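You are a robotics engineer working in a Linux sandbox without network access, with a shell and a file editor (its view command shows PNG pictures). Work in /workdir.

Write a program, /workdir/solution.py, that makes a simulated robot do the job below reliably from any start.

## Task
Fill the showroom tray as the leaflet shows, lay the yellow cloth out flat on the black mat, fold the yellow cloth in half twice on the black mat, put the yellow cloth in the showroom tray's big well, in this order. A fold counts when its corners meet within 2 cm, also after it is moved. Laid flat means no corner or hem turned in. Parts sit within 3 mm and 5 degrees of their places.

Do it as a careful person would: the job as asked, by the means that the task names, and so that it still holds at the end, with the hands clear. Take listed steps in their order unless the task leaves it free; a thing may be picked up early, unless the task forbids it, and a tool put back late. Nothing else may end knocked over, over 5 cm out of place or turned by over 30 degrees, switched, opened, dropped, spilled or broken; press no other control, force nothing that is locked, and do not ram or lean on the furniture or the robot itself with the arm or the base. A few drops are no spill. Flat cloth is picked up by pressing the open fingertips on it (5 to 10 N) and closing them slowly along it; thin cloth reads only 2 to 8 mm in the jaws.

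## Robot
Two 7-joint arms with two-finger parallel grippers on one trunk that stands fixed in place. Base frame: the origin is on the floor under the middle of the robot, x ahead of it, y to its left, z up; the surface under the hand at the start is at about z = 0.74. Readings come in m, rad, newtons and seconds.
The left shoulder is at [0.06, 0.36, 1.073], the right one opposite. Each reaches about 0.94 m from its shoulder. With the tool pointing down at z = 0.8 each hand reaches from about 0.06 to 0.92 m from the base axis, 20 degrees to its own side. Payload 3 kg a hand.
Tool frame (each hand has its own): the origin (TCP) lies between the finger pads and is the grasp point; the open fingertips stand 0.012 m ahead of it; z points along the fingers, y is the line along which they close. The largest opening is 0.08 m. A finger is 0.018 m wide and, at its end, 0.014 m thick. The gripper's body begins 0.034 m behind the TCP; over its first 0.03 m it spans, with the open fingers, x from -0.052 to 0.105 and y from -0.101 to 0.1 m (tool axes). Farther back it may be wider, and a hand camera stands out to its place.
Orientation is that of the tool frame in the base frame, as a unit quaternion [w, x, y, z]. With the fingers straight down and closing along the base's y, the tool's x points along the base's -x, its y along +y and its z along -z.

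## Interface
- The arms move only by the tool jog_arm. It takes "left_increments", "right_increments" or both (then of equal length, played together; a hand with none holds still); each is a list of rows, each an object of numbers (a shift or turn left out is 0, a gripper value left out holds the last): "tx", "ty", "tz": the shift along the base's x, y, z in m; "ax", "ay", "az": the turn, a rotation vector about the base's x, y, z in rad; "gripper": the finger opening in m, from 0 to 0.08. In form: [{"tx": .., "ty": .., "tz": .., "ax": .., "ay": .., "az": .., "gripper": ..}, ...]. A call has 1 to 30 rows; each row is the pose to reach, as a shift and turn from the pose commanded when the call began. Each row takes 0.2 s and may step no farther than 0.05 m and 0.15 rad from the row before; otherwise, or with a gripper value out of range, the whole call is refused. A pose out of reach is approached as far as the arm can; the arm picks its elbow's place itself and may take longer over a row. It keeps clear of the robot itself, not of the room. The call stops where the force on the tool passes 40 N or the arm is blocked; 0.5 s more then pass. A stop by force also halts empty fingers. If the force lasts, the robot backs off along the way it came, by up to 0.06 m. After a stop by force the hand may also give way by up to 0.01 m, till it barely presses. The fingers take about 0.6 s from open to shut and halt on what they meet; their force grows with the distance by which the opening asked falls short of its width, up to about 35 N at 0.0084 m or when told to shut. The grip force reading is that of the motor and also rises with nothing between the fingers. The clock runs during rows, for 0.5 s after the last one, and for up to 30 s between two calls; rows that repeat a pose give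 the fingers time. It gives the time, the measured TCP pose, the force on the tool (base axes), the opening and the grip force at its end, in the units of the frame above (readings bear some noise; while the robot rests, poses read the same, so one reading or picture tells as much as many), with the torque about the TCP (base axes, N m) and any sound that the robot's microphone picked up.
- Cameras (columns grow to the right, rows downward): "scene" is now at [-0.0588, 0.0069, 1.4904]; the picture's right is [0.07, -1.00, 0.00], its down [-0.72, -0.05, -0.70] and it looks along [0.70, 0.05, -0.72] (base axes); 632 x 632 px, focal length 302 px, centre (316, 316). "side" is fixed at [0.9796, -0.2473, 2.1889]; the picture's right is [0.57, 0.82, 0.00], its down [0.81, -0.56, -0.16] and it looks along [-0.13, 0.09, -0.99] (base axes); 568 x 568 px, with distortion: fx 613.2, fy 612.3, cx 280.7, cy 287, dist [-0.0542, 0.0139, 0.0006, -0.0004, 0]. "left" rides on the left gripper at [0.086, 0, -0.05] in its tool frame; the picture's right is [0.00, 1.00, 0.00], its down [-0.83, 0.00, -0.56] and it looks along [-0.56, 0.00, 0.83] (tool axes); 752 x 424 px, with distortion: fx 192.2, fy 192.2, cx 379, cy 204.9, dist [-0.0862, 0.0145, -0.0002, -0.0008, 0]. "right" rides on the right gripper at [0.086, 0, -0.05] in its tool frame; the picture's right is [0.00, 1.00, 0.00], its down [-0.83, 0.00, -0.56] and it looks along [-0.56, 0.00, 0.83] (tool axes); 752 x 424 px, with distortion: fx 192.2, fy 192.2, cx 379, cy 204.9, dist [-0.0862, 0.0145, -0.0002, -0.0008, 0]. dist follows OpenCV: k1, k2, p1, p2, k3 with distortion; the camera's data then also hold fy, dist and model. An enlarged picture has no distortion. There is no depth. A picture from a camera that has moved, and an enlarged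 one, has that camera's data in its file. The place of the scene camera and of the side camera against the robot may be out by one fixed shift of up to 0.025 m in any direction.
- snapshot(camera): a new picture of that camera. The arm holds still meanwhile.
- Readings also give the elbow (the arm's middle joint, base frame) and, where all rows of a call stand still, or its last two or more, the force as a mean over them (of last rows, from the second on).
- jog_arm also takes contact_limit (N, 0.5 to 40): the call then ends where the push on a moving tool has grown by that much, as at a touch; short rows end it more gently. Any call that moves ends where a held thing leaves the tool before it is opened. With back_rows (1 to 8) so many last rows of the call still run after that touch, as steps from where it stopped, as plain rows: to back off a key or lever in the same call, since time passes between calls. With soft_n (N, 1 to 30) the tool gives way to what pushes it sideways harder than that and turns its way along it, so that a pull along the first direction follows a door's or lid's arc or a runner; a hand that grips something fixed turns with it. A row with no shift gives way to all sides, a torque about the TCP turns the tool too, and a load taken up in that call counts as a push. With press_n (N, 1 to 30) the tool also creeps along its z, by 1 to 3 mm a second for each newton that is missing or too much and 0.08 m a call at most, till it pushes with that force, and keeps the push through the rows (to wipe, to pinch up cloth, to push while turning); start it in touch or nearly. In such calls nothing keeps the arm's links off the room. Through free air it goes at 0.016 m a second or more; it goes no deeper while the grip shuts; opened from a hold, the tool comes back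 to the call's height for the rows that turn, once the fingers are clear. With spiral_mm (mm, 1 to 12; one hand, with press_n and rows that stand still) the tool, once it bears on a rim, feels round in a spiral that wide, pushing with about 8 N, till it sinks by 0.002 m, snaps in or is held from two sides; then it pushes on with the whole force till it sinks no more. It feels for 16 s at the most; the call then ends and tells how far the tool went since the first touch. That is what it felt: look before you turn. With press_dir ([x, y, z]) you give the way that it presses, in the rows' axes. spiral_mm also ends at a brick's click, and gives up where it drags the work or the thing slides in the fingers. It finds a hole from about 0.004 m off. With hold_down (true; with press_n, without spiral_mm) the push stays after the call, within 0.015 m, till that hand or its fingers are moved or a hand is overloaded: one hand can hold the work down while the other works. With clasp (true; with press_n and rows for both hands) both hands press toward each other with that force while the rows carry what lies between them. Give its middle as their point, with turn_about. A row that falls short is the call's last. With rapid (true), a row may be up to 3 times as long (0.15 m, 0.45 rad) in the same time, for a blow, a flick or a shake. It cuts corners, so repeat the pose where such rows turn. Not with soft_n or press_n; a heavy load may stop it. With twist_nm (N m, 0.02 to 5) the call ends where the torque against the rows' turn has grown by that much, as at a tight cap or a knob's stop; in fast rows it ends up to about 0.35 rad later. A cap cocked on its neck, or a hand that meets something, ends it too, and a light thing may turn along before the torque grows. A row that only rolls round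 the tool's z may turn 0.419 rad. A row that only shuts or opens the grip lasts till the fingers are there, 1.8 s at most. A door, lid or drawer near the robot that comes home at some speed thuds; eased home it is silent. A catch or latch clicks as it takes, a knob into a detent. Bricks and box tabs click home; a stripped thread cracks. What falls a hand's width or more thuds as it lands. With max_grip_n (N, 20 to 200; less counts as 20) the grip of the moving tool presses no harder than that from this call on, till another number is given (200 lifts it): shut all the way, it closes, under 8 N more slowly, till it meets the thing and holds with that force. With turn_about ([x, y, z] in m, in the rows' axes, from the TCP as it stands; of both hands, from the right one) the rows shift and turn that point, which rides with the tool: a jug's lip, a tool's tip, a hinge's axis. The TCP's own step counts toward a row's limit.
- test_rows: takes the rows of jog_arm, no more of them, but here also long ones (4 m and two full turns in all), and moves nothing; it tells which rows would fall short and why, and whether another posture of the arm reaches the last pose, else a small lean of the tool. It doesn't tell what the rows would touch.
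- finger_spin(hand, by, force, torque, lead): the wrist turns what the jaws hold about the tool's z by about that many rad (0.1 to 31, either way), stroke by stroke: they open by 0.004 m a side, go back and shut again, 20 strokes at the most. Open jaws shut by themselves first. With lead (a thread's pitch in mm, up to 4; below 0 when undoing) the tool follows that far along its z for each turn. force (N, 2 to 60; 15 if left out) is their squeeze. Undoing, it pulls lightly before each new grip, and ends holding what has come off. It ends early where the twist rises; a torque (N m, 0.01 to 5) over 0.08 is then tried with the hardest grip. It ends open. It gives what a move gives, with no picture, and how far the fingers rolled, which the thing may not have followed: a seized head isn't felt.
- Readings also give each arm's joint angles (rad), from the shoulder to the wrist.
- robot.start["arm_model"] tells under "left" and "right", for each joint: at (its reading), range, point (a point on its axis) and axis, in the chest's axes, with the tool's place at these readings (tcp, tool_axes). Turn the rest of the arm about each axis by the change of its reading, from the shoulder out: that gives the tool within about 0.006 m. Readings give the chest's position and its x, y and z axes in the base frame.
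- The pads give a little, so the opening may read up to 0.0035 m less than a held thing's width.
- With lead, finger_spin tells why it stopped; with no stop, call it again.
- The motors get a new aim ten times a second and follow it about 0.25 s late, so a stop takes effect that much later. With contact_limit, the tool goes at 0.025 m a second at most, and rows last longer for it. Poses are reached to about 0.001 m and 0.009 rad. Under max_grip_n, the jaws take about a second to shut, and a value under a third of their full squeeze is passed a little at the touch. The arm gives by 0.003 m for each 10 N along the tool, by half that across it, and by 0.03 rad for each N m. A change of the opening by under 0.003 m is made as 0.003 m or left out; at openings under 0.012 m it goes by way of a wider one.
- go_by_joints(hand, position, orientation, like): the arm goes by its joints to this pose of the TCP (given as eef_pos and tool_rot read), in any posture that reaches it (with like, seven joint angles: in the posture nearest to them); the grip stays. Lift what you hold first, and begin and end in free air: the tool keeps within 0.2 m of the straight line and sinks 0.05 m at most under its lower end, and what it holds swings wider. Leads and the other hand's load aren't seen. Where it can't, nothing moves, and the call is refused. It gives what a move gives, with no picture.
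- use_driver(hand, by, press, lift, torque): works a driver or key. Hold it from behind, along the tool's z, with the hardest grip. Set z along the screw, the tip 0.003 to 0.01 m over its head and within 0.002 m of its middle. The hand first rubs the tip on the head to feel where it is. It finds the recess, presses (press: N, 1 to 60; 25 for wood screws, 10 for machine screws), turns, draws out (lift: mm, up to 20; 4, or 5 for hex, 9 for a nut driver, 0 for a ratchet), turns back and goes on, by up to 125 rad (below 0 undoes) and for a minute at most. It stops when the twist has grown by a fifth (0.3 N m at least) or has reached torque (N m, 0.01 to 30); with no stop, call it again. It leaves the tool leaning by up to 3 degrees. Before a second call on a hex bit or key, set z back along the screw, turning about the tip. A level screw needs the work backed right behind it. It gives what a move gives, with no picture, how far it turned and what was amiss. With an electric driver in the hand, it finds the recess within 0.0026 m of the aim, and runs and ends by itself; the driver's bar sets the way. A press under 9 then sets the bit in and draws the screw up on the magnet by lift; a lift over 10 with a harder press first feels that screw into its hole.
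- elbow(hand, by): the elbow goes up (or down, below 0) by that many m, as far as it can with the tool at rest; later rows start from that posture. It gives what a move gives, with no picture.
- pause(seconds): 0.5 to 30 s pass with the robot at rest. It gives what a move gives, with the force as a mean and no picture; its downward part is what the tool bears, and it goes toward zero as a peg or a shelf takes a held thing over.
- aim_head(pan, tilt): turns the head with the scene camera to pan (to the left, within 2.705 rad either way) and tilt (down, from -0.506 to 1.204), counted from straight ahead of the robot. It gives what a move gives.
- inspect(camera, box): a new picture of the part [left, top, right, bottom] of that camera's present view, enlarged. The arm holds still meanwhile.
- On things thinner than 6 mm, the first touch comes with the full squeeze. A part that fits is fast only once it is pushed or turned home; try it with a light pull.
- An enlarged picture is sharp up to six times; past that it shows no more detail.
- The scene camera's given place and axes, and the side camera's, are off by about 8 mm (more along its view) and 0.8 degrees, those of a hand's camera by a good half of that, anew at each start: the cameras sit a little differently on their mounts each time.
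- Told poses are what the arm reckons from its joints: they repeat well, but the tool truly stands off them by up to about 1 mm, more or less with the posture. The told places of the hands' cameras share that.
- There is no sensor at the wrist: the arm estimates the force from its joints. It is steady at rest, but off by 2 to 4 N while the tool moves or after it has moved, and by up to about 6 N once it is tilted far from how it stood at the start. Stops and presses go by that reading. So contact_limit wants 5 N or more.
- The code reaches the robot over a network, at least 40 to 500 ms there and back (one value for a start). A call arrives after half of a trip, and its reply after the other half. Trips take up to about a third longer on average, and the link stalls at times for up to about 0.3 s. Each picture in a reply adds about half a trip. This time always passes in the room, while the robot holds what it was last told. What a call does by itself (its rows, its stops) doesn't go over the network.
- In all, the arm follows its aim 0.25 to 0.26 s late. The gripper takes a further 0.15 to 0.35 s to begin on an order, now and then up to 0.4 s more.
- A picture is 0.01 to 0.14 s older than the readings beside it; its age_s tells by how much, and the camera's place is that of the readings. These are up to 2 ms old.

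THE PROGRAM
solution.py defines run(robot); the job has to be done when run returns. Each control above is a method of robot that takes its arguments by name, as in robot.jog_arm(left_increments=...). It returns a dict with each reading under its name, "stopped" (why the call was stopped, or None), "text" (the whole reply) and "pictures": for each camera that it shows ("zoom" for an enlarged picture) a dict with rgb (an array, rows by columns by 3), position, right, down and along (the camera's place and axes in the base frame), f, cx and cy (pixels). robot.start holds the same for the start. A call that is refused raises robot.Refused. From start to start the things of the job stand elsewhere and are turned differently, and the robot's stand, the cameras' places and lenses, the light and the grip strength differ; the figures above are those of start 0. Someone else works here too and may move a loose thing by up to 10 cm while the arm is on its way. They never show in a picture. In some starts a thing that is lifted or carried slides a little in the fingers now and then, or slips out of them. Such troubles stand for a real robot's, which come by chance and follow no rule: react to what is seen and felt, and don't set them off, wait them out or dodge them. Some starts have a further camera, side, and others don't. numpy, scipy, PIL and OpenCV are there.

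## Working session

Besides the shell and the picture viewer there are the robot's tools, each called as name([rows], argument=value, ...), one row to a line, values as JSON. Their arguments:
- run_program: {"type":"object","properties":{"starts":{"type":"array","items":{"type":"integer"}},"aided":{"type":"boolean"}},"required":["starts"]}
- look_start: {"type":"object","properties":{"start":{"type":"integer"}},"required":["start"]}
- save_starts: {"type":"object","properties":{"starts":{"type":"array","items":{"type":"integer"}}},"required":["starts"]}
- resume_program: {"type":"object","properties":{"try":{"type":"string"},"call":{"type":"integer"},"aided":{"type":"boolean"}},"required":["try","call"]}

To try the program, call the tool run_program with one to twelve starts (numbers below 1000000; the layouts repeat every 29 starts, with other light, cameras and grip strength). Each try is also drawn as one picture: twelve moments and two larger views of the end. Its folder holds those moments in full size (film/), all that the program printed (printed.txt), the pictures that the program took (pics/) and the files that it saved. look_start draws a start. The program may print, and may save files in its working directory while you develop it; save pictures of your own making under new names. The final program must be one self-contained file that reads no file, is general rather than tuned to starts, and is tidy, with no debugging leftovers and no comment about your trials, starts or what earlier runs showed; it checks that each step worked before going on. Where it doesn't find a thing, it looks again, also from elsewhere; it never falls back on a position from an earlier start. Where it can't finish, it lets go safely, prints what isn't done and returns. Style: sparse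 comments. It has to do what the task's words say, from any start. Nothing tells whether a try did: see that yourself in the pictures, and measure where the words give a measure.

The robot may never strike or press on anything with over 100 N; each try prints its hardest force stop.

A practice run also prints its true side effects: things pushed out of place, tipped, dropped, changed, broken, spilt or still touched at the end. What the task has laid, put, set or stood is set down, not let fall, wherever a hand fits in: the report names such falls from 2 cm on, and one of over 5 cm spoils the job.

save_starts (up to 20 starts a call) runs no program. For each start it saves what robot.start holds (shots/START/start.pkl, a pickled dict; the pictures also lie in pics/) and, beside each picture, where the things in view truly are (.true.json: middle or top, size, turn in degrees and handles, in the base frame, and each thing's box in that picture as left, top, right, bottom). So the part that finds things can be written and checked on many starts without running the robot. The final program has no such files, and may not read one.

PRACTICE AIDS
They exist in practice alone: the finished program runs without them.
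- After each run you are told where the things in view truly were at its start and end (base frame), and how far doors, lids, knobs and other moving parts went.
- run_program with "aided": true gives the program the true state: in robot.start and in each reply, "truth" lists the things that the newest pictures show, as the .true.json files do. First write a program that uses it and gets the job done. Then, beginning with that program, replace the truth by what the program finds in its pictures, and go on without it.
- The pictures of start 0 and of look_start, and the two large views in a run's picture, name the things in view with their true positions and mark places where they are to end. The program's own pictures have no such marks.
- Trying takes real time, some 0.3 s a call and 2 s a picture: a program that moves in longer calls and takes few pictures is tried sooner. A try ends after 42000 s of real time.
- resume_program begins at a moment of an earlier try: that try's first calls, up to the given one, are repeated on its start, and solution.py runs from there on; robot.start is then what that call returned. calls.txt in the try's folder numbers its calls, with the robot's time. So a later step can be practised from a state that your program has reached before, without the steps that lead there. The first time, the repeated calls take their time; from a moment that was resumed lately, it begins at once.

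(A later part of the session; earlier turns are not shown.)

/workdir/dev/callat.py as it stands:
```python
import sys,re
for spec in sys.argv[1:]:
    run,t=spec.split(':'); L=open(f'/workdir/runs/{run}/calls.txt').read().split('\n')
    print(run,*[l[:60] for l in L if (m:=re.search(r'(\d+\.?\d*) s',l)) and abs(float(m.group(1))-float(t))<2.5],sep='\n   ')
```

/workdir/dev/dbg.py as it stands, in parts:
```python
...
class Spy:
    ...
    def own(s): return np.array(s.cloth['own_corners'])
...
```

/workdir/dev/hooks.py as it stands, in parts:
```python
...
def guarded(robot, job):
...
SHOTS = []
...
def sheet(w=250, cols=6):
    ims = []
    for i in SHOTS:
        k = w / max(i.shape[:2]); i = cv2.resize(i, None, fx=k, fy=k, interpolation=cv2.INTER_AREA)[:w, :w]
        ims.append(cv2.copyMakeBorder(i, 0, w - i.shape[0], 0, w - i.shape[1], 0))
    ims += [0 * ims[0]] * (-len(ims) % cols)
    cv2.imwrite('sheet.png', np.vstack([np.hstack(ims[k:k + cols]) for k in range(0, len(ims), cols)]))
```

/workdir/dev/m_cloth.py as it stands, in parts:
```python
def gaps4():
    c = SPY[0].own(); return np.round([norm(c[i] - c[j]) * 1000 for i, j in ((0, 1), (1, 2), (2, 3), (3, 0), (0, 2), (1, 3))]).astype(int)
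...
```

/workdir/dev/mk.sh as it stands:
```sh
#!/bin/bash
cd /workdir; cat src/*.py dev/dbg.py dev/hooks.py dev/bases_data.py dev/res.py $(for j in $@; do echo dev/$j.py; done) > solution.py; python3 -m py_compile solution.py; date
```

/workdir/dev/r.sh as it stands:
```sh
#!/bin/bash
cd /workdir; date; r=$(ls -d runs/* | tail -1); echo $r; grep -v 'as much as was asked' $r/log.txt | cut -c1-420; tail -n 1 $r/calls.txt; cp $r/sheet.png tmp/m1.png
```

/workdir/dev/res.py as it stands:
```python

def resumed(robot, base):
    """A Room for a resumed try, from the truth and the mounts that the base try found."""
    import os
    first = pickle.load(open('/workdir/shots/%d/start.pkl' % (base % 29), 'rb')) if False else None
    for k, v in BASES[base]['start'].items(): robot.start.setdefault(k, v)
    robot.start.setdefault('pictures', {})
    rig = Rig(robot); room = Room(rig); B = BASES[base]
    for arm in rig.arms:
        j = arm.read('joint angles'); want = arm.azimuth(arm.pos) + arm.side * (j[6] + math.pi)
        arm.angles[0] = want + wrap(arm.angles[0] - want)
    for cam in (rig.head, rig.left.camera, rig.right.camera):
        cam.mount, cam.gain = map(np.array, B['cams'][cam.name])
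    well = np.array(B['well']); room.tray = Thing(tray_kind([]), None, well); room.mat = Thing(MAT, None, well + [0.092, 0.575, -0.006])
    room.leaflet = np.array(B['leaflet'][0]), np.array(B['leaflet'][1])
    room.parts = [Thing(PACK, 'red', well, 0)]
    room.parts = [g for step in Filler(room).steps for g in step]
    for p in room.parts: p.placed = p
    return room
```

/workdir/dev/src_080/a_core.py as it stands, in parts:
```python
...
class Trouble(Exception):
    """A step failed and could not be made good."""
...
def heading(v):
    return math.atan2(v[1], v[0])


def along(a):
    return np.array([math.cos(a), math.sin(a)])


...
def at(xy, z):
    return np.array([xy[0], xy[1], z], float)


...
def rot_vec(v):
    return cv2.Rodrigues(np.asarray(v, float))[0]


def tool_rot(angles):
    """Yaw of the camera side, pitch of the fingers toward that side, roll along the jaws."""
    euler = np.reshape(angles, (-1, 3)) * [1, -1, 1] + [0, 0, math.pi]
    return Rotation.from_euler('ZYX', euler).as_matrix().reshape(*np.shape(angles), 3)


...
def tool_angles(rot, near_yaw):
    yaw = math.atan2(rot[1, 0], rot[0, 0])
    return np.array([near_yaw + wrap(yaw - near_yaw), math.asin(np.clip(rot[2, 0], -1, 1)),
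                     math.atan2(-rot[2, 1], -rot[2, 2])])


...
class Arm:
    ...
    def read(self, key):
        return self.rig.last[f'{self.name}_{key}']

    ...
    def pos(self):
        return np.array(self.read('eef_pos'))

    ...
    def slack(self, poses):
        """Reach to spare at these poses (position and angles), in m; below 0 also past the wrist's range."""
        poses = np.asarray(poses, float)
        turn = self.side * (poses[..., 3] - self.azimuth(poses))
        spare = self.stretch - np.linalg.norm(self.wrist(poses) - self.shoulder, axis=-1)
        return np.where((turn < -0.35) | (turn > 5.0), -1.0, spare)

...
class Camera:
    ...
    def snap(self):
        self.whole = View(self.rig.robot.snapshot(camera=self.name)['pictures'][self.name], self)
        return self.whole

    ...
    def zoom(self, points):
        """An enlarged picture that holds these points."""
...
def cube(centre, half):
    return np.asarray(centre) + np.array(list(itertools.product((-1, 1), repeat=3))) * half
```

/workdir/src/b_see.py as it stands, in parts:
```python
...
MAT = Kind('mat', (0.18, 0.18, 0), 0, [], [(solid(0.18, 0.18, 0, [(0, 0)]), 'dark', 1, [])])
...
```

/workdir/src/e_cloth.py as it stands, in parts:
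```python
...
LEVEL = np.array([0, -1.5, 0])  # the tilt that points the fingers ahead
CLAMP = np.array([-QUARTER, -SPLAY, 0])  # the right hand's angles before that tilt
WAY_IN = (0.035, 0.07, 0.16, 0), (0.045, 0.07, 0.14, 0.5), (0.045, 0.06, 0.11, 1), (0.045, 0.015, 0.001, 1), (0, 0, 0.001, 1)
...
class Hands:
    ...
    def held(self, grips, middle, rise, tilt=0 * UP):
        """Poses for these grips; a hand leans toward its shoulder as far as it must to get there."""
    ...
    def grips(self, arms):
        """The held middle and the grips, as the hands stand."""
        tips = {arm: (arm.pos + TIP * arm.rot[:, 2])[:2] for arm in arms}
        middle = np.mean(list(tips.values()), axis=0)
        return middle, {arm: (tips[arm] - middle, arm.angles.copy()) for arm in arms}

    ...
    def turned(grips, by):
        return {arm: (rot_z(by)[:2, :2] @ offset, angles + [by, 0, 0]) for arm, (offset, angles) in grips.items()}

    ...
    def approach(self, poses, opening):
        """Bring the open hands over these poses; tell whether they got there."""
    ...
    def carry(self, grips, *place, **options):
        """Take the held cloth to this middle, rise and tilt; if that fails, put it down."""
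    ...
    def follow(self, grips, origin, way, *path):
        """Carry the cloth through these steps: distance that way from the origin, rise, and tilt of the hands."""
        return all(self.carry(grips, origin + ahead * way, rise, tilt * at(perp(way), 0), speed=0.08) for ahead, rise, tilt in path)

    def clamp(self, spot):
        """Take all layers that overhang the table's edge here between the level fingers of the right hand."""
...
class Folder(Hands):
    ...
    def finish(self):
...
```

View /workdir/tmp/m1.png

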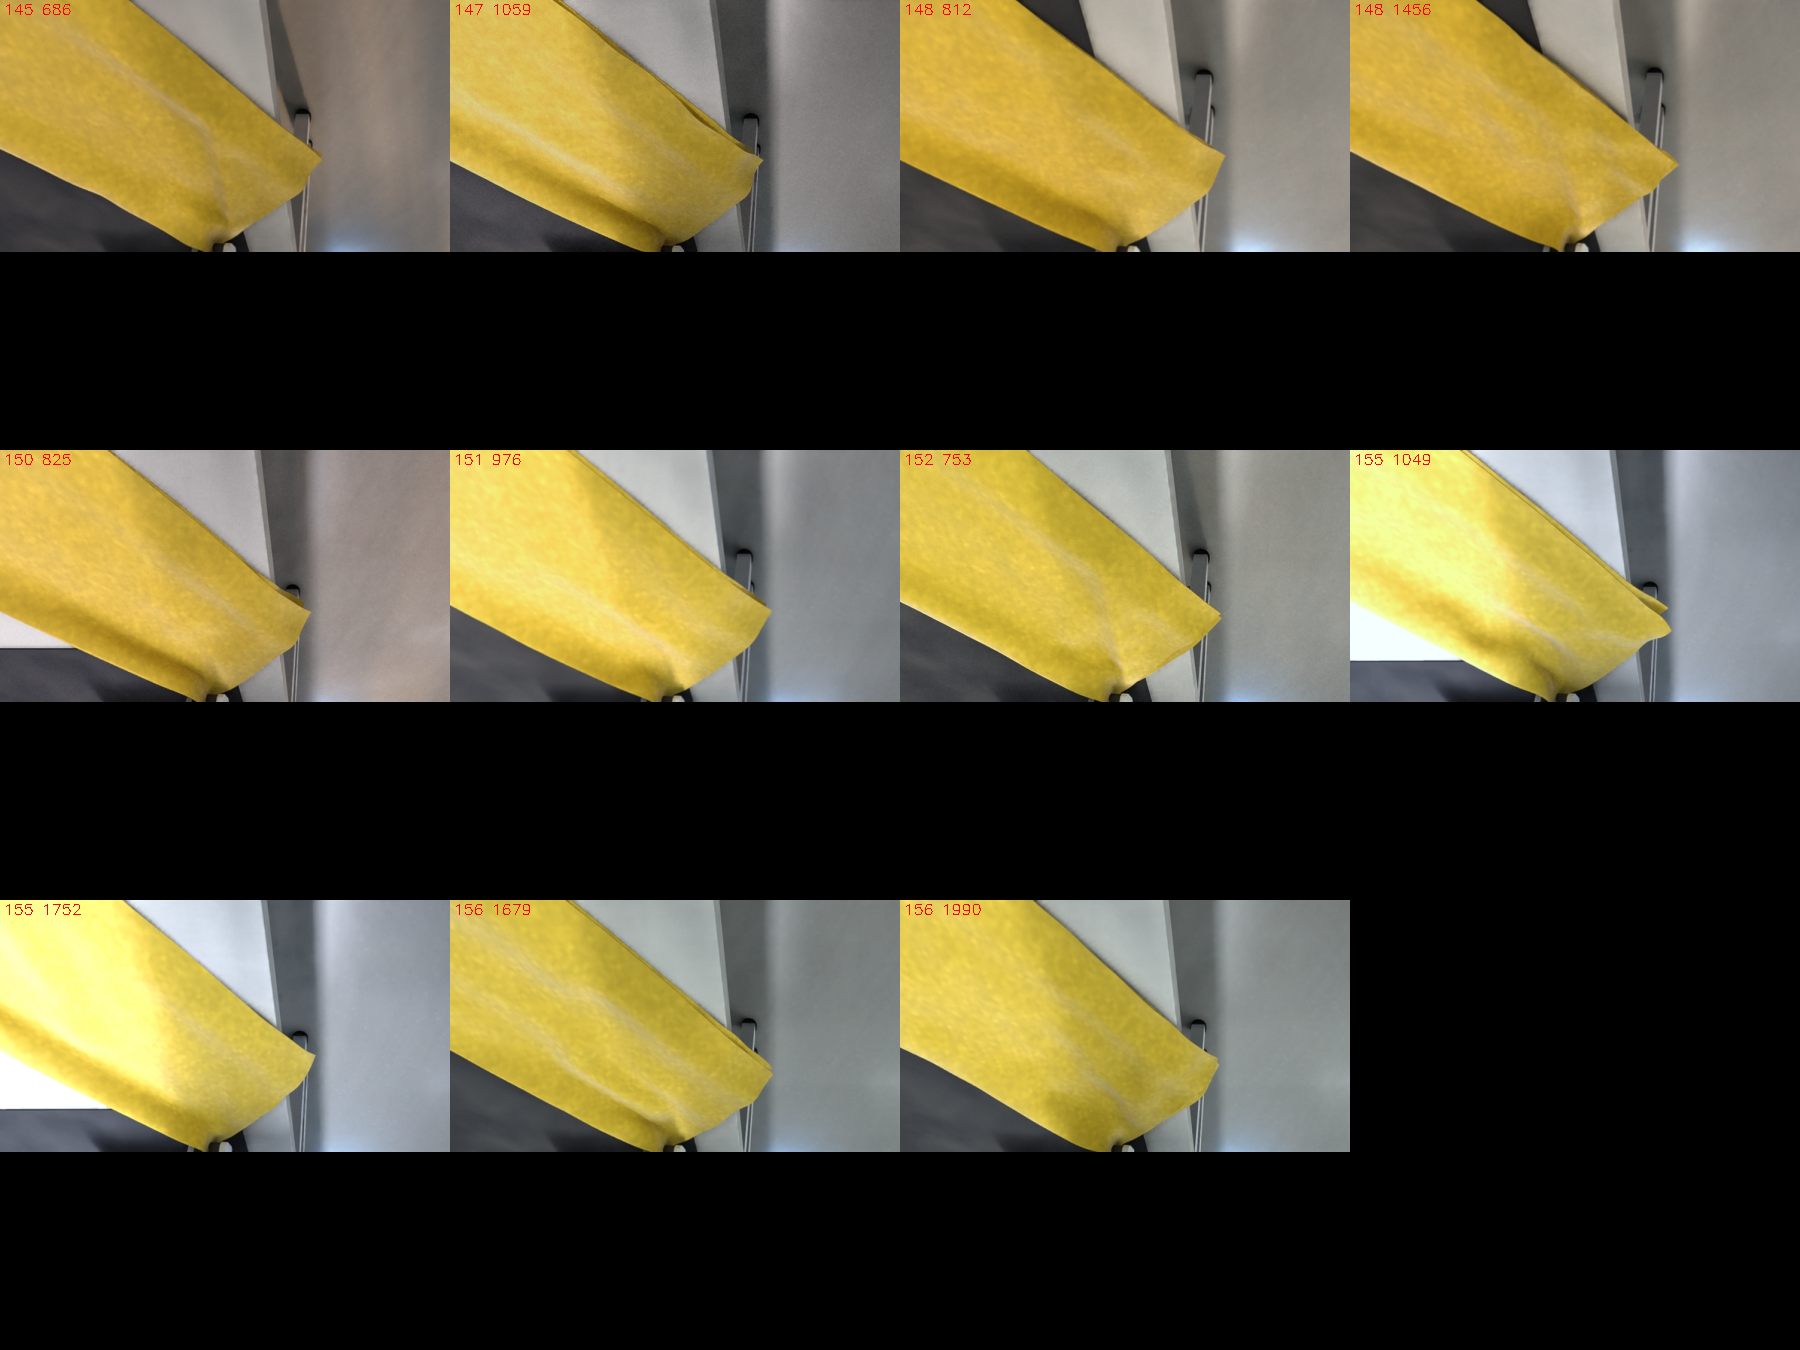

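```bash
cd /workdir && cat dev/addbase.py; python3 dev/callat.py 082_start150:765 082_start151:910; grep -B3 -A2 ' 76[45]\.' runs/082_start150/calls.txt; cut -c1-200 dev/bases_data.py
```

```text
import pickle,glob,json,numpy as np
exec(open('/workdir/dev/bases_data.py').read())
for f in glob.glob('/workdir/runs/*/base.pkl'):
    s=int(f.split('start')[1].split('/')[0]); b=pickle.load(open(f,'rb'))
    BASES[s]=json.loads(json.dumps(b,default=lambda a:np.asarray(a).tolist()))
open('/workdir/dev/bases_data.py','w').write('\nBASES = '+repr(BASES)+'\n'); print(list(BASES))
082_start150
   359 765.2 s jog_arm
   360 765.6 s inspect
082_start151
   401 909.7 s jog_arm
   402 910.2 s inspect
356 756.9 s jog_arm
357 758.7 s jog_arm
358 761.1 s jog_arm
359 765.2 s jog_arm
360 765.6 s inspect
361 770.5 s jog_arm
362 773.2 s jog_arm

BASES = {70: {'cams': {'right': ([-0.00097, -0.0035, 0.00431, -0.00532, 0.00052, 0.00029], [0.936, 1.011, 1.063]), 'left': ([-0.004005600000000001, -0.0003135, 0.0104225, -0.0031791000000000002, 0.000
```

```bash
cd /workdir && python3 dev/addbase.py && cat > dev/u3.py <<'E'

def trace(tag, F):
    c = SPY[0].own().mean(0) if False else at(F.grips([a for a in F.rig.arms if a.opening < 0.05] or [F.rig.right])[0], (F.rig.left.pos[2] + 0.74) / 2)
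    v = F.rig.head.zoom(cube(c, [0.1, 0.16, 0.12])); im = v.rgb[..., ::-1].copy()
    cv2.putText(im, '%s %.0f' % (tag, SPY[0].t), (5, 30), 0, 1.0, (0, 0, 255), 2); SHOTS.append(im)
    SHOTS.append(F.rig.right.camera.snap().rgb[100:, 214:538, ::-1].copy()); sheet(230, 8)
    print('%.0f' % SPY[0].t, '  ', tag, np.round(SPY[0].own() * 1000).astype(int).tolist(), gaps4())
_carry = Folder.carry; ON = [1]
def _carry2(self, grips, *a, **k):
    r = _carry(self, grips, *a, **k); ON[0] and trace('c', self); return r
Folder.carry = _carry2
def lay_test(self, grips, corner, length):
    start = np.maximum(self.room.mat.pos[:2] - MAT.half[:2] + [0.035, 0.14], 0.14); arm = self.rig.right
    V = {'z': [(-0.04, 0.26, 0), (0, 0.232, 0), (0.1, 0.187, 0), (0.17, 0.12, 0)],
         'shallow': [(-0.14, 0.27, 0), (-0.14, 0.19, 0), (0.1, 0.187, 0), (0.17, 0.12, 0)],
         'mid': [(-0.14, 0.27, 0), (-0.14, 0.11, 0), (0.17, 0.12, 0)],
         'deep': [(-0.14, 0.27, 0), (-0.14, 0.035, 0), (0.08, 0.035, -0.2), (0.17, 0.12, 0)]}
    for name, h in (('z', -0.33), ('z', -0.33), ('shallow', -0.33), ('deep', -0.33), ('z', -0.33)):
        way = along(h); s = start
        if not self.follow(self.turned(grips, h - heading(length)), s, way, *[(0.05, 0.27, 0)][ON[0]:], *V[name]): raise Trouble('lost')
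        ON[0] or trace(name, self); ON[0] = 0
    raise Trouble('end')
Folder.fold_again = lay_test
def _no(self, *a): raise Trouble('undone')
Folder.spread = Folder.fetch = Folder.move = _no
def job(robot):
    room = resumed(robot, 150); F = Folder(room); F.where = F.home; LIMIT[0] = 7
    F.finish(); return 'done'
def run(robot): guarded(robot, job)
E
dev/mk.sh m_cloth u3
```

```text
[70, 73, 65, 75, 68, 104, 102, 101, 105, 131, 125, 116, 123, 118, 119, 132, 141, 122, 151, 156, 152, 147, 150, 148, 155, 145]
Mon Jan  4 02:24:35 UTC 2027
```

resume_program(try="082_start150", call=359, aided=true)

```text
start 150: the program ran to its end; ended at 857 s after 49 calls; force stops 0; side effects: sh cloth is still touched; picture: runs/084_start150/film.png
truly, at the start (base frame, m): small cleaner bottle middle [0.69, 0.039, 0.78], turned -2.0 degrees; round watch charger middle [0.572, -0.066, 0.746], turned 121.0 degrees; green watch head middle [0.74, -0.127, 0.745], turned -86.0 degrees; green strap pack middle [0.686, -0.083, 0.772], turned 87.0 degrees; round watch charger middle [0.682, -0.016, 0.746], turned 125.0 degrees; purple watch head middle [0.629, -0.125, 0.745], turned 177.0 degrees; purple strap pack middle [0.841, 0.002, 0.772], turned -88.0 degrees; round watch charger middle [0.62, 0.021, 0.746], turned -17.0 degrees; orange watch head middle [0.558, -0.137, 0.745], turned -86.0 degrees; orange strap pack middle [0.775, -0.001, 0.772], turned 31.0 degrees; round watch charger middle [0.559, 0.064, 0.746], turned -28.0 degrees; red watch head middle [0.876, -0.127, 0.745], turned 87.0 degrees; red strap pack middle [0.812, -0.113, 0.772], turned 106.0 degrees; yellow cloth middle [0.713, 0.288, 0.758], its own corners [[0.732, 0.367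, 0.743], [0.719, 0.275, 0.743], [0.65, 0.158, 0.743], [0.661, 0.35, 0.755]], 30% lying open; black mat top [0.73, 0.29, 0.742], turned -90.0 degrees; showroom tray's big well top [0.638, -0.285, 0.748], turned -90.0 degrees
truly, at the end (base frame, m): small cleaner bottle middle [0.848, -0.425, 0.788], turned -2.0 degrees; round watch charger middle [0.849, -0.225, 0.754], turned 122.0 degrees; green watch head middle [0.77, -0.232, 0.753], turned -90.0 degrees; green strap pack middle [0.574, -0.42, 0.78], turned 90.0 degrees; round watch charger middle [0.848, -0.375, 0.754], turned 125.0 degrees; purple watch head middle [0.769, -0.294, 0.753], turned -90.0 degrees; purple strap pack middle [0.618, -0.42, 0.78], turned -90.0 degrees; round watch charger middle [0.848, -0.325, 0.754], turned -32.0 degrees; orange watch head middle [0.77, -0.355, 0.753], turned -90.0 degrees; orange strap pack middle [0.663, -0.42, 0.78], turned 90.0 degrees; round watch charger middle [0.848, -0.275, 0.754], turned -28.0 degrees; red watch head middle [0.77, -0.418, 0.753], turned -90.0 degrees; red strap pack middle [0.705, -0.42, 0.78], turned 90.0 degrees; yellow cloth middle [0.62, 0.029, 0.744], its own corners [[0.484, 0.088, 0.724], [0.667, -0.111, 0.743], [0.676, -0.111, 0.743], [0.489, 0.083, 0.72]], 46% lying open; black mat top [0.73, 0.29, 0.742], turned -90.0 degrees; showroom tray's big well top [0.638, -0.285, 0.748], turned -90.0 degrees
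TypeError('trace() takes 2 positional arguments but 3 were given')
```

```bash
cd /workdir && dev/r.sh | grep -v '^  File\|^    [ a-zA-Z~].*[)^~]$' | cut -c1-200
```

```text
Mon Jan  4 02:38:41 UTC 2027
runs/084_start150
766 LOOK f0 105% at [702 257] sides [270 272 277 271] diag [382 389] dent 1 bulge 7 | open 0.98 gaps [271 269 267 271 387 376] top 0.757
766  > fold_once
    pinched 0.002 0.0018 | 8:7.9/0.3,7.0/0.4
802    c [[710, 395, 764], [696, 125, 760], [699, 120, 762], [710, 387, 763]] [270   6 267   8 275 262]
806    c [[523, 393, 768], [512, 121, 765], [522, 116, 763], [528, 383, 762]] [272  11 267  13 277 263]
810    c [[543, 392, 741], [538, 121, 746], [546, 117, 746], [548, 384, 742]] [271   9 267   9 275 263]
812    c [[577, 392, 745], [576, 119, 748], [579, 114, 746], [577, 387, 744]] [273   6 273   5 278 268]
819    c [[590, 396, 770], [589, 126, 759], [589, 121, 761], [590, 388, 769]] [270   5 267   8 275 262]
823    c [[534, 289, 772], [608, 30, 761], [610, 26, 762], [535, 283, 771]] [270   5 268   6 274 264]
826    c [[477, 170, 771], [625, -57, 760], [628, -60, 761], [481, 163, 769]] [271   4 267   8 275 263]
830    c [[434, 41, 771], [638, -135, 760], [642, -138, 762], [438, 39, 770]] [270   5 270   5 275 265]
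834    c [[477, 58, 708], [644, -130, 741], [653, -129, 743], [491, 50, 705]] [254   9 244  16 259 239]
838    c [[485, 87, 725], [668, -112, 743], [676, -112, 743], [489, 82, 721]] [271   8 270   8 276 265]
    corner [478.  86.] expected [478.  86.] [[484, 88, 725], [667, -111, 743], [676, -111, 743], [489, 83, 720]]
Traceback (most recent call last):
TypeError: trace() takes 2 positional arguments but 3 were given
408 857.2 s jog_arm
```

View /workdir/tmp/m1.png

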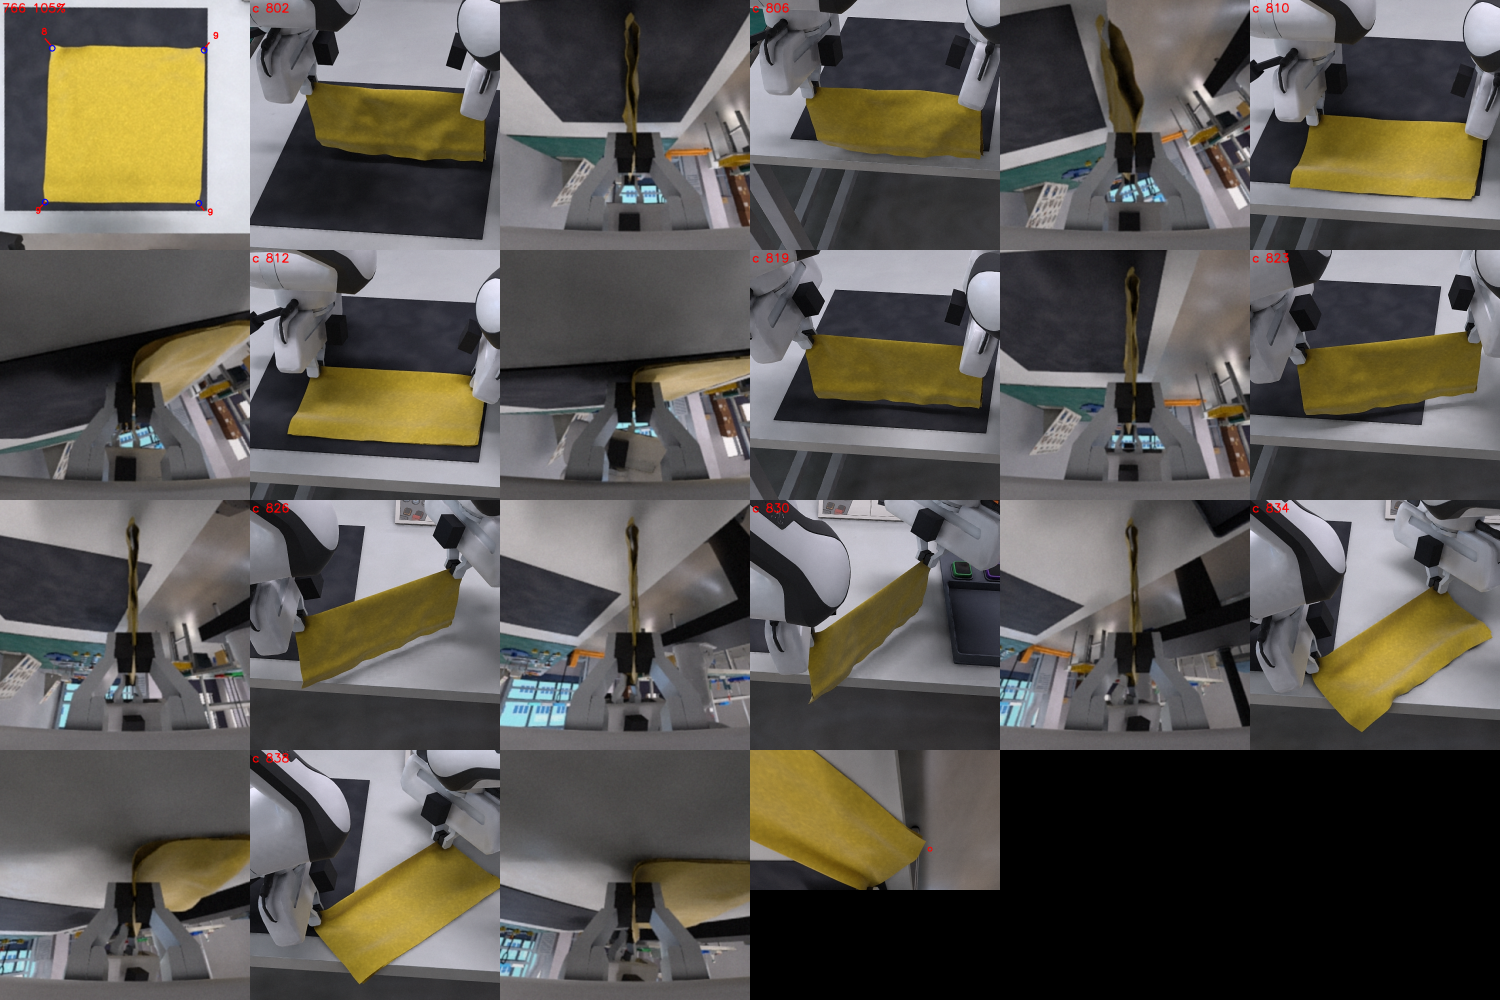

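```bash
cd /workdir && sed -i 's/trace(/trace2(/g; s/ON\[0\] and trace2/ON[0] and SPY[0].t > 832 and trace2/' dev/u3.py && dev/mk.sh m_cloth u3
```

```text
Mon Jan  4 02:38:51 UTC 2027
```

resume_program(try="082_start150", call=359, aided=true)

```text
start 150: the program ran to its end; ended at 956 s after 81 calls; force stops 0; side effects: sh cloth is still touched; picture: runs/085_start150/film.png
truly, at the start (base frame, m): small cleaner bottle middle [0.69, 0.039, 0.78], turned -2.0 degrees; round watch charger middle [0.572, -0.066, 0.746], turned 121.0 degrees; green watch head middle [0.74, -0.127, 0.745], turned -86.0 degrees; green strap pack middle [0.686, -0.083, 0.772], turned 87.0 degrees; round watch charger middle [0.682, -0.016, 0.746], turned 125.0 degrees; purple watch head middle [0.629, -0.125, 0.745], turned 177.0 degrees; purple strap pack middle [0.841, 0.002, 0.772], turned -88.0 degrees; round watch charger middle [0.62, 0.021, 0.746], turned -17.0 degrees; orange watch head middle [0.558, -0.137, 0.745], turned -86.0 degrees; orange strap pack middle [0.775, -0.001, 0.772], turned 31.0 degrees; round watch charger middle [0.559, 0.064, 0.746], turned -28.0 degrees; red watch head middle [0.876, -0.127, 0.745], turned 87.0 degrees; red strap pack middle [0.812, -0.113, 0.772], turned 106.0 degrees; yellow cloth middle [0.713, 0.288, 0.758], its own corners [[0.732, 0.367, 0.743], [0.719, 0.275, 0.743], [0.65, 0.158, 0.743], [0.661, 0.35, 0.755]], 30% lying open; black mat top [0.73, 0.29, 0.742], turned -90.0 degrees; showroom tray's big well top [0.638, -0.285, 0.748], turned -90.0 degrees
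truly, at the end (base frame, m): small cleaner bottle middle [0.848, -0.425, 0.788], turned -2.0 degrees; round watch charger middle [0.849, -0.225, 0.754], turned 122.0 degrees; green watch head middle [0.77, -0.232, 0.753], turned -90.0 degrees; green strap pack middle [0.574, -0.42, 0.78], turned 90.0 degrees; round watch charger middle [0.848, -0.375, 0.754], turned 125.0 degrees; purple watch head middle [0.769, -0.294, 0.753], turned -90.0 degrees; purple strap pack middle [0.618, -0.42, 0.78], turned -90.0 degrees; round watch charger middle [0.848, -0.325, 0.754], turned -32.0 degrees; orange watch head middle [0.77, -0.355, 0.753], turned -90.0 degrees; orange strap pack middle [0.663, -0.42, 0.78], turned 90.0 degrees; round watch charger middle [0.848, -0.275, 0.754], turned -28.0 degrees; red watch head middle [0.77, -0.418, 0.753], turned -90.0 degrees; red strap pack middle [0.705, -0.42, 0.78], turned 90.0 degrees; yellow cloth middle [0.704, 0.215, 0.786], its own corners [[0.725, 0.146, 0.882], [0.58, 0.207, 0.743], [0.578, 0.223, 0.754], [0.73, 0.139, 0.875]], 33% lying open; black mat top [0.73, 0.29, 0.742], turned -90.0 degrees; showroom tray's big well top [0.638, -0.285, 0.748], turned -90.0 degrees
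Trouble('end')
```

```bash
cd /workdir && dev/r.sh | grep -v '^  File\|^    [ a-zA-Z~].*[)^~]$' | cut -c1-200
```

```text
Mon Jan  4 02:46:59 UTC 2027
runs/085_start150
766 LOOK f0 105% at [702 257] sides [270 271 277 272] diag [382 389] dent 2 bulge 6 | open 0.98 gaps [271 269 267 271 387 376] top 0.757
766  > fold_once
    pinched 0.0022 0.0024 | 6:1.9/0.4,5.9/0.5 6:6.5/0.3,6.2/0.5
    corner [480.  87.] expected [480.  87.] [[487, 84, 723], [667, -110, 741], [699, -92, 741], [492, 78, 720]]
866    c [[488, 85, 794], [664, -104, 741], [696, -87, 741], [497, 77, 793]] [264  36 263  12 275 252]
870    c [[546, 86, 877], [647, -63, 741], [681, -56, 741], [551, 78, 871]] [226  35 227  11 239 214]
875    c [[600, 85, 1022], [637, 80, 761], [640, 109, 757], [599, 77, 1015]] [264  29 263  11 269 257]
880    c [[531, 215, 1022], [554, 222, 758], [549, 244, 753], [535, 207, 1015]] [265  23 265  11 271 258]
883    c [[568, 203, 995], [573, 212, 743], [559, 247, 751], [572, 194, 988]] [252  39 243  12 248 246]
886    c [[663, 171, 948], [600, 194, 743], [589, 228, 754], [667, 163, 942]] [216  37 214  11 215 212]
890    c [[726, 145, 882], [600, 194, 743], [592, 227, 755], [731, 138, 875]] [194  36 204  11 202 194]
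903    z [[726, 145, 882], [588, 208, 743], [585, 232, 755], [731, 137, 875]] [206  27 212  12 209 207]
920    shallow [[726, 146, 882], [583, 194, 743], [579, 215, 755], [731, 138, 875]] [205  25 208  12 206 206]
939    deep [[727, 145, 882], [575, 192, 743], [578, 200, 756], [732, 137, 875]] [211  16 205  12 203 212]
954    z [[725, 146, 882], [580, 207, 743], [578, 223, 754], [730, 139, 875]] [210  20 212  11 210 211]
Traceback (most recent call last):
<run_path>.Trouble: end
440 955.4 s snapshot
```

View /workdir/tmp/m1.png

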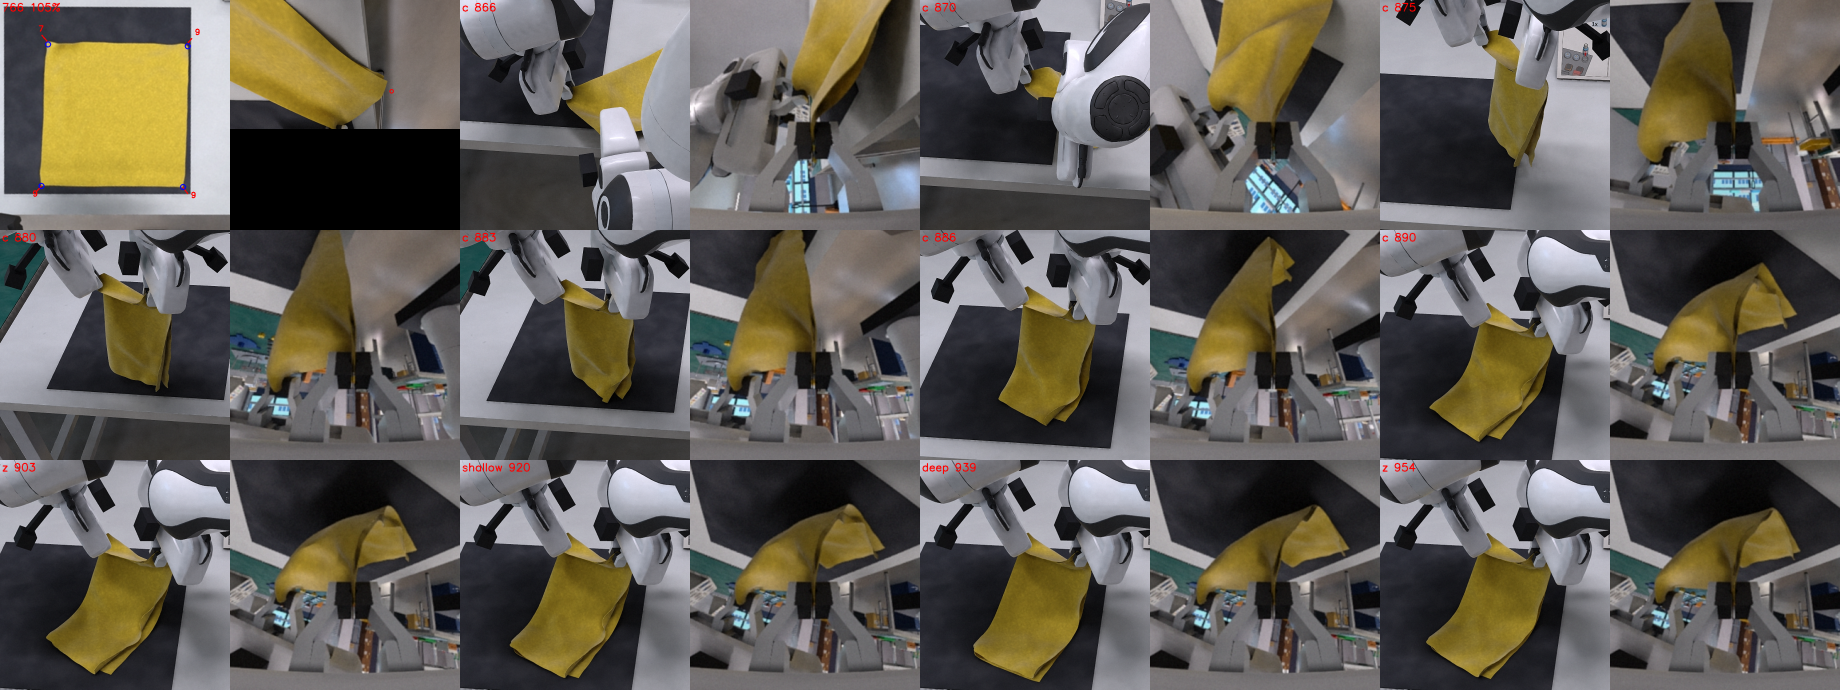

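```bash
cd /workdir && grep -A12 '^1132.*stow' runs/082_start155/log.txt | cut -c1-250 | head -14; grep -B1 -A1 '827.7' runs/082_start152/log.txt | cut -c1-330; grep -B5 -A3 ' 827.7' runs/082_start152/calls.txt | tr '\n' ';'; grep -B8 -A2 ' 1171.9' runs/082_start155/calls.txt | tr '\n' ';'; ls runs/082_start155 runs/082_start155/film; cat dev/ik.py dev/q.py
```

```text
1132  > stow
1132   stow [0.5028 0.2864] [-0.7882 -0.1492  0.    ]
   [1171.9] the right forearm leant on something, up to 32 N | stopped in row 7 (right hand): the arm was blocked (forearm on something outside); the commanded pose is now the measured one
1172   carry failed stopped in row 7 (right hand): the arm was blocked (forearm on something outside); the commanded pose is now the measured one 0.0031
   [1175.8] the right forearm leant on something, up to 19 N
   [1188.5] the right forearm leant on something, up to 15 N
   [1212.3] the right forearm leant on something, up to 52 N | stopped in row 14 (right hand): the arm was blocked (forearm on something outside); the commanded pose is now the measured one
1228 LOOK f2 16% at [611  23] sides [166  28 130 101] diag [164 149] dent 0 bulge 27 | open 0.17 gaps [34 24 21  4 20 32] top 0.78 [[609, 93, 741], [606, 60, 749], [594, 80, 744], [612, 90, 741]]
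1228  > spread
1228   pair 2.6 [0.548  0.0491] [ 0.6719 -0.0134] -1.0 [0. 0.]
   [1252.8] stopped in row 7 (right hand): the held thing left the tool; the commanded pose is now the measured one
    pinched 0.0015 0.0031 | 4:3.5/-0.8 8:2.8/1.1,9.4/-0.8 8:7.8/-0.4,9.0/-0.7
   [1262.7] stopped in row 4 (right hand): the force on the tool changed by as much as was asked; the commanded pose now lies on the row's line, as far along as the tool got
1263   taut 0.13 0.076 0.14
808  > shove
   [827.7] stopped in row 3 (left hand): the force on the tool passed its limit at 40 N (the readings are from after the stop); the commanded pose is now the measured one
837 LOOK f2 28% at [631 152] sides [140 141 124 135] diag [186 195] dent 1 bulge 9 | open 0.25 gaps [14  9  7  4  9 12] top 0.777 [[540, 136, 743], [547, 125, 748], [543, 128, 741], [544, 135, 742]]
397 815.6 s jog_arm;398 816.8 s jog_arm;399 818.4 s jog_arm;400 820.2 s jog_arm;401 826.2 s jog_arm;402 827.7 s jog_arm;403 829.7 s jog_arm;404 835.3 s jog_arm;405 837.1 s jog_arm;563 1139.7 s jog_arm;564 1144.8 s jog_arm;565 1147.3 s jog_arm;566 1157.0 s jog_arm;567 1158.6 s jog_arm;568 1160.9 s jog_arm;569 1163.2 s jog_arm;570 1169.9 s jog_arm;571 1171.9 s jog_arm;572 1175.8 s jog_arm;573 1188.5 s jog_arm;runs/082_start155:
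base.pkl
calls.txt
film
film.png
log.txt
pics
printed.txt
sheet.png
solution.py
views.pkl

runs/082_start155/film:
00_0s.png
01_49s.png
02_96s.png
03_204s.png
04_325s.png
05_499s.png
06_697s.png
07_860s.png
08_1069s.png
09_1467s.png
10_1811s.png
11_2164s.png
exec(open('/workdir/dev/off.py').read())
exec(open('/workdir/dev/bases_data.py').read())
M=BASES[125]['start']['arm_model']; chest=np.array(BASES[125]['start']['chest position'])
def fk(name,q):
    m=M[name]; R=np.eye(3); t=np.zeros(3); pts=[]
    for k in range(7):
        p=np.array(m['point'][k]); pts.append(R@p+t+chest); r=rot_vec(np.array(m['axis'][k])*(q[k]-m['at'][k]))
        t=t+R@(p-r@p); R=R@r
    return R@np.array(m['tcp'])+t+chest, R@np.array(m['tool_axes']), pts
def sols(name,pos,rot,n=150):
    lo,hi=np.array(M[name]['range']).T; out=[]; rng=np.random.default_rng(0)
    for _ in range(n):
        f=lambda q:(lambda p,R,_:np.r_[p-pos,0.3*Rotation.from_matrix(R@rot.T).as_rotvec()])(*fk(name,q))
        r=optimize.least_squares(f,rng.uniform(lo,hi),bounds=(lo,hi),max_nfev=40)
        if r.cost<1e-8: out.append((min((r.x-lo).min(),(hi-r.x).min()),r.x,fk(name,r.x)[2][3]))
    return sorted(out,key=lambda o:-o[0])
if __name__=='__main__':
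  for name,side,y in (('left',1,0.26),('right',-1,0.155)):
    for tilt in (0,0.75,1.2,1.5):
        rot=rot_vec([0,-tilt,0])@tool_rot([side*QUARTER,-0.28,0]); pos=np.array([0.46,y,0.85 if tilt<1 else 0.743])-TIP*rot[:,2]
        print(name,tilt)
        S=[s for s in sols(name,pos,rot,70) if abs(s[1][0])<2 ]
        for m,q,e in S[:12:3]: print('  %.2f'%m,np.round(q,2),np.round(e,2))
def job(robot):
    rig = Rig(robot); L, R = rig.arms
    def pose(arm, x, y, rise, tilt, splay=0.28):
        rot = rot_vec([0, tilt, 0]) @ tool_rot([arm.side * QUARTER, -splay, 0])
        return np.r_[np.array([x, y, 0.742 + rise]) - TIP * rot[:, 2], tool_angles(rot, arm.side * QUARTER)]
    rig.go({L: [pose(L, 0.58, 0.2, 0.2, 0)], R: [pose(R, 0.72, -0.02, 0.2, 0)]})
    for y in (0.08, 0.12):
      for dy in (0.075, 0.085, 0.095):
        for lt, ls in ((0.07, 0.28), (0.3, 0.36)):
            l = lambda dx=0, z=0.011, t=lt: pose(L, 0.57 + dx, y + dy, z, t, ls)
            way = [(l(), pose(R, 0.47, y - 0.07, 0.16, 0)), (l(), pose(R, 0.46, y - 0.07, 0.14, -0.75)), (l(), pose(R, 0.46, y - 0.06, 0.11, -1.5)),
                   (l(), pose(R, 0.46, y - 0.015, 0.001, -1.5)), (l(), pose(R, 0.504, y, 0.001, -1.5)),
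                   (l(0.01, 0.05), pose(R, 0.514, y, 0.05, -1.5)), (l(0.06, 0.12), pose(R, 0.564, y, 0.12, -0.75)), (l(0.1, 0.26, 0), pose(R, 0.604, y, 0.26, 0)),
                   (l(0.1, 0.016, -0.15), pose(R, 0.604, y, 0.016, -0.15))]
            rows = {}
            for k, arm in enumerate(rig.arms):
                rows[arm.name + '_increments'] = Q = []
                for w in way:
                    p = w[k]; t = Rotation.from_matrix(tool_rot(p[3:]) @ arm.rot.T).as_rotvec()
                    Q.append(dict(zip(('tx', 'ty', 'tz', 'ax', 'ay', 'az'), map(float, np.r_[p[:3] - arm.pos, t]))))
            r = robot.test_rows(**rows)
            print(y, dy, lt, r['text'].replace('\n', ' | ')[:330])
def run(robot): guarded(robot, job)
```

```bash
cd /workdir && cat > dev/q2.py <<'E'

def job(robot):
    room = resumed(robot, 155); F = Folder(room); arm = room.rig.right; F.holds = lambda a: True
    def tell(t): print('  %-6s' % t, '%.0f' % SPY[0].t, np.round(arm.pos, 2), 'elbow', np.round(arm.read('elbow'), 2), np.round(arm.read('joint angles'), 2), 'slack %.3f' % arm.slack(arm.pose))
    for y, variant in ((0.12, 0), (0.24, 0), (0.3, 1), (0.33, 1), (0.29, 0)):
        spot = np.array([0.503, y]); print(y, variant)
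        F.approach(F.held({arm: (0 * spot, CLAMP)}, spot - WAY_IN[0][:2], 0.1), 0.08); tell('over')
        F.clamp(spot); tell('clamp')
        for ahead, left, up, tilt in (((0.01, 0, 0.05, 1), (0.06, 0, 0.12, 0.5), (0.1, 0, 0.21, 0)), ((0.01, 0, 0.05, 1), (0.04, -0.02, 0.13, 0.8), (0.06, -0.06, 0.2, 0.6), (0.08, -0.2, 0.21, 0)))[variant]:
            F.carry({arm: (0 * spot, tool_angles(rot_vec(tilt * LEVEL) @ tool_rot(CLAMP), CLAMP[0]))}, spot + [ahead, left], up, speed=0.07); tell('h%.2f' % up)
        F.carry({arm: (0 * spot, CLAMP)}, np.array([0.55, -0.1]), 0.3); tell('side')
def run(robot): guarded(robot, job)
E
dev/mk.sh m_cloth q2
```

```text
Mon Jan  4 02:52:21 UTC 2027
```

run_program(starts=[155], aided=true)

```text
start 155: the program ran to its end; ended at 142 s after 50 calls; force stops 0; side effects: none; picture: runs/086_start155/film.png
truly, at the start (base frame, m): small cleaner bottle middle [0.573, 0.038, 0.78], turned 170.0 degrees; round watch charger middle [0.85, 0.075, 0.746], turned 47.0 degrees; green watch head middle [0.738, -0.096, 0.745], turned -82.0 degrees; green strap pack middle [0.642, -0.073, 0.772], turned 72.0 degrees; round watch charger middle [0.75, -0.023, 0.746], turned 80.0 degrees; purple watch head middle [0.761, 0.103, 0.745], turned 130.0 degrees; purple strap pack middle [0.56, 0.111, 0.772], turned -86.0 degrees; round watch charger middle [0.856, -0.106, 0.746], turned 33.0 degrees; orange watch head middle [0.554, -0.018, 0.745], turned -90.0 degrees; orange strap pack middle [0.845, -0.04, 0.772], turned -91.0 degrees; round watch charger middle [0.664, -0.014, 0.746], turned -95.0 degrees; red watch head middle [0.691, 0.103, 0.745], turned -147.0 degrees; red strap pack middle [0.684, 0.042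, 0.772], turned 39.0 degrees; yellow cloth middle [0.777, 0.354, 0.765], its own corners [[0.808, 0.446, 0.743], [0.766, 0.363, 0.743], [0.708, 0.252, 0.743], [0.719, 0.4, 0.745]], 25% lying open; black mat top [0.73, 0.34, 0.742], turned -90.0 degrees; showroom tray's big well top [0.638, -0.235, 0.748], turned -90.0 degrees
truly, at the end (base frame, m): small cleaner bottle middle [0.573, 0.038, 0.78], turned 170.0 degrees; round watch charger middle [0.85, 0.075, 0.746], turned 47.0 degrees; green watch head middle [0.738, -0.096, 0.745], turned -82.0 degrees; green strap pack middle [0.642, -0.073, 0.772], turned 72.0 degrees; round watch charger middle [0.75, -0.023, 0.746], turned 80.0 degrees; purple watch head middle [0.761, 0.103, 0.745], turned 130.0 degrees; purple strap pack middle [0.56, 0.111, 0.772], turned -86.0 degrees; round watch charger middle [0.856, -0.106, 0.746], turned 33.0 degrees; orange watch head middle [0.554, -0.018, 0.745], turned -90.0 degrees; orange strap pack middle [0.845, -0.04, 0.772], turned -91.0 degrees; round watch charger middle [0.664, -0.014, 0.746], turned -95.0 degrees; red watch head middle [0.691, 0.103, 0.745], turned -147.0 degrees; red strap pack middle [0.684, 0.042, 0.772], turned 39.0 degrees; yellow cloth middle [0.777, 0.354, 0.765], its own corners [[0.808, 0.446, 0.743], [0.766, 0.363, 0.743], [0.708, 0.252, 0.743], [0.719, 0.4, 0.745]], 25% lying open; black mat top [0.73, 0.34, 0.742], turned -90.0 degrees; showroom tray's big well top [0.638, -0.235, 0.748], turned -90.0 degrees
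None
```

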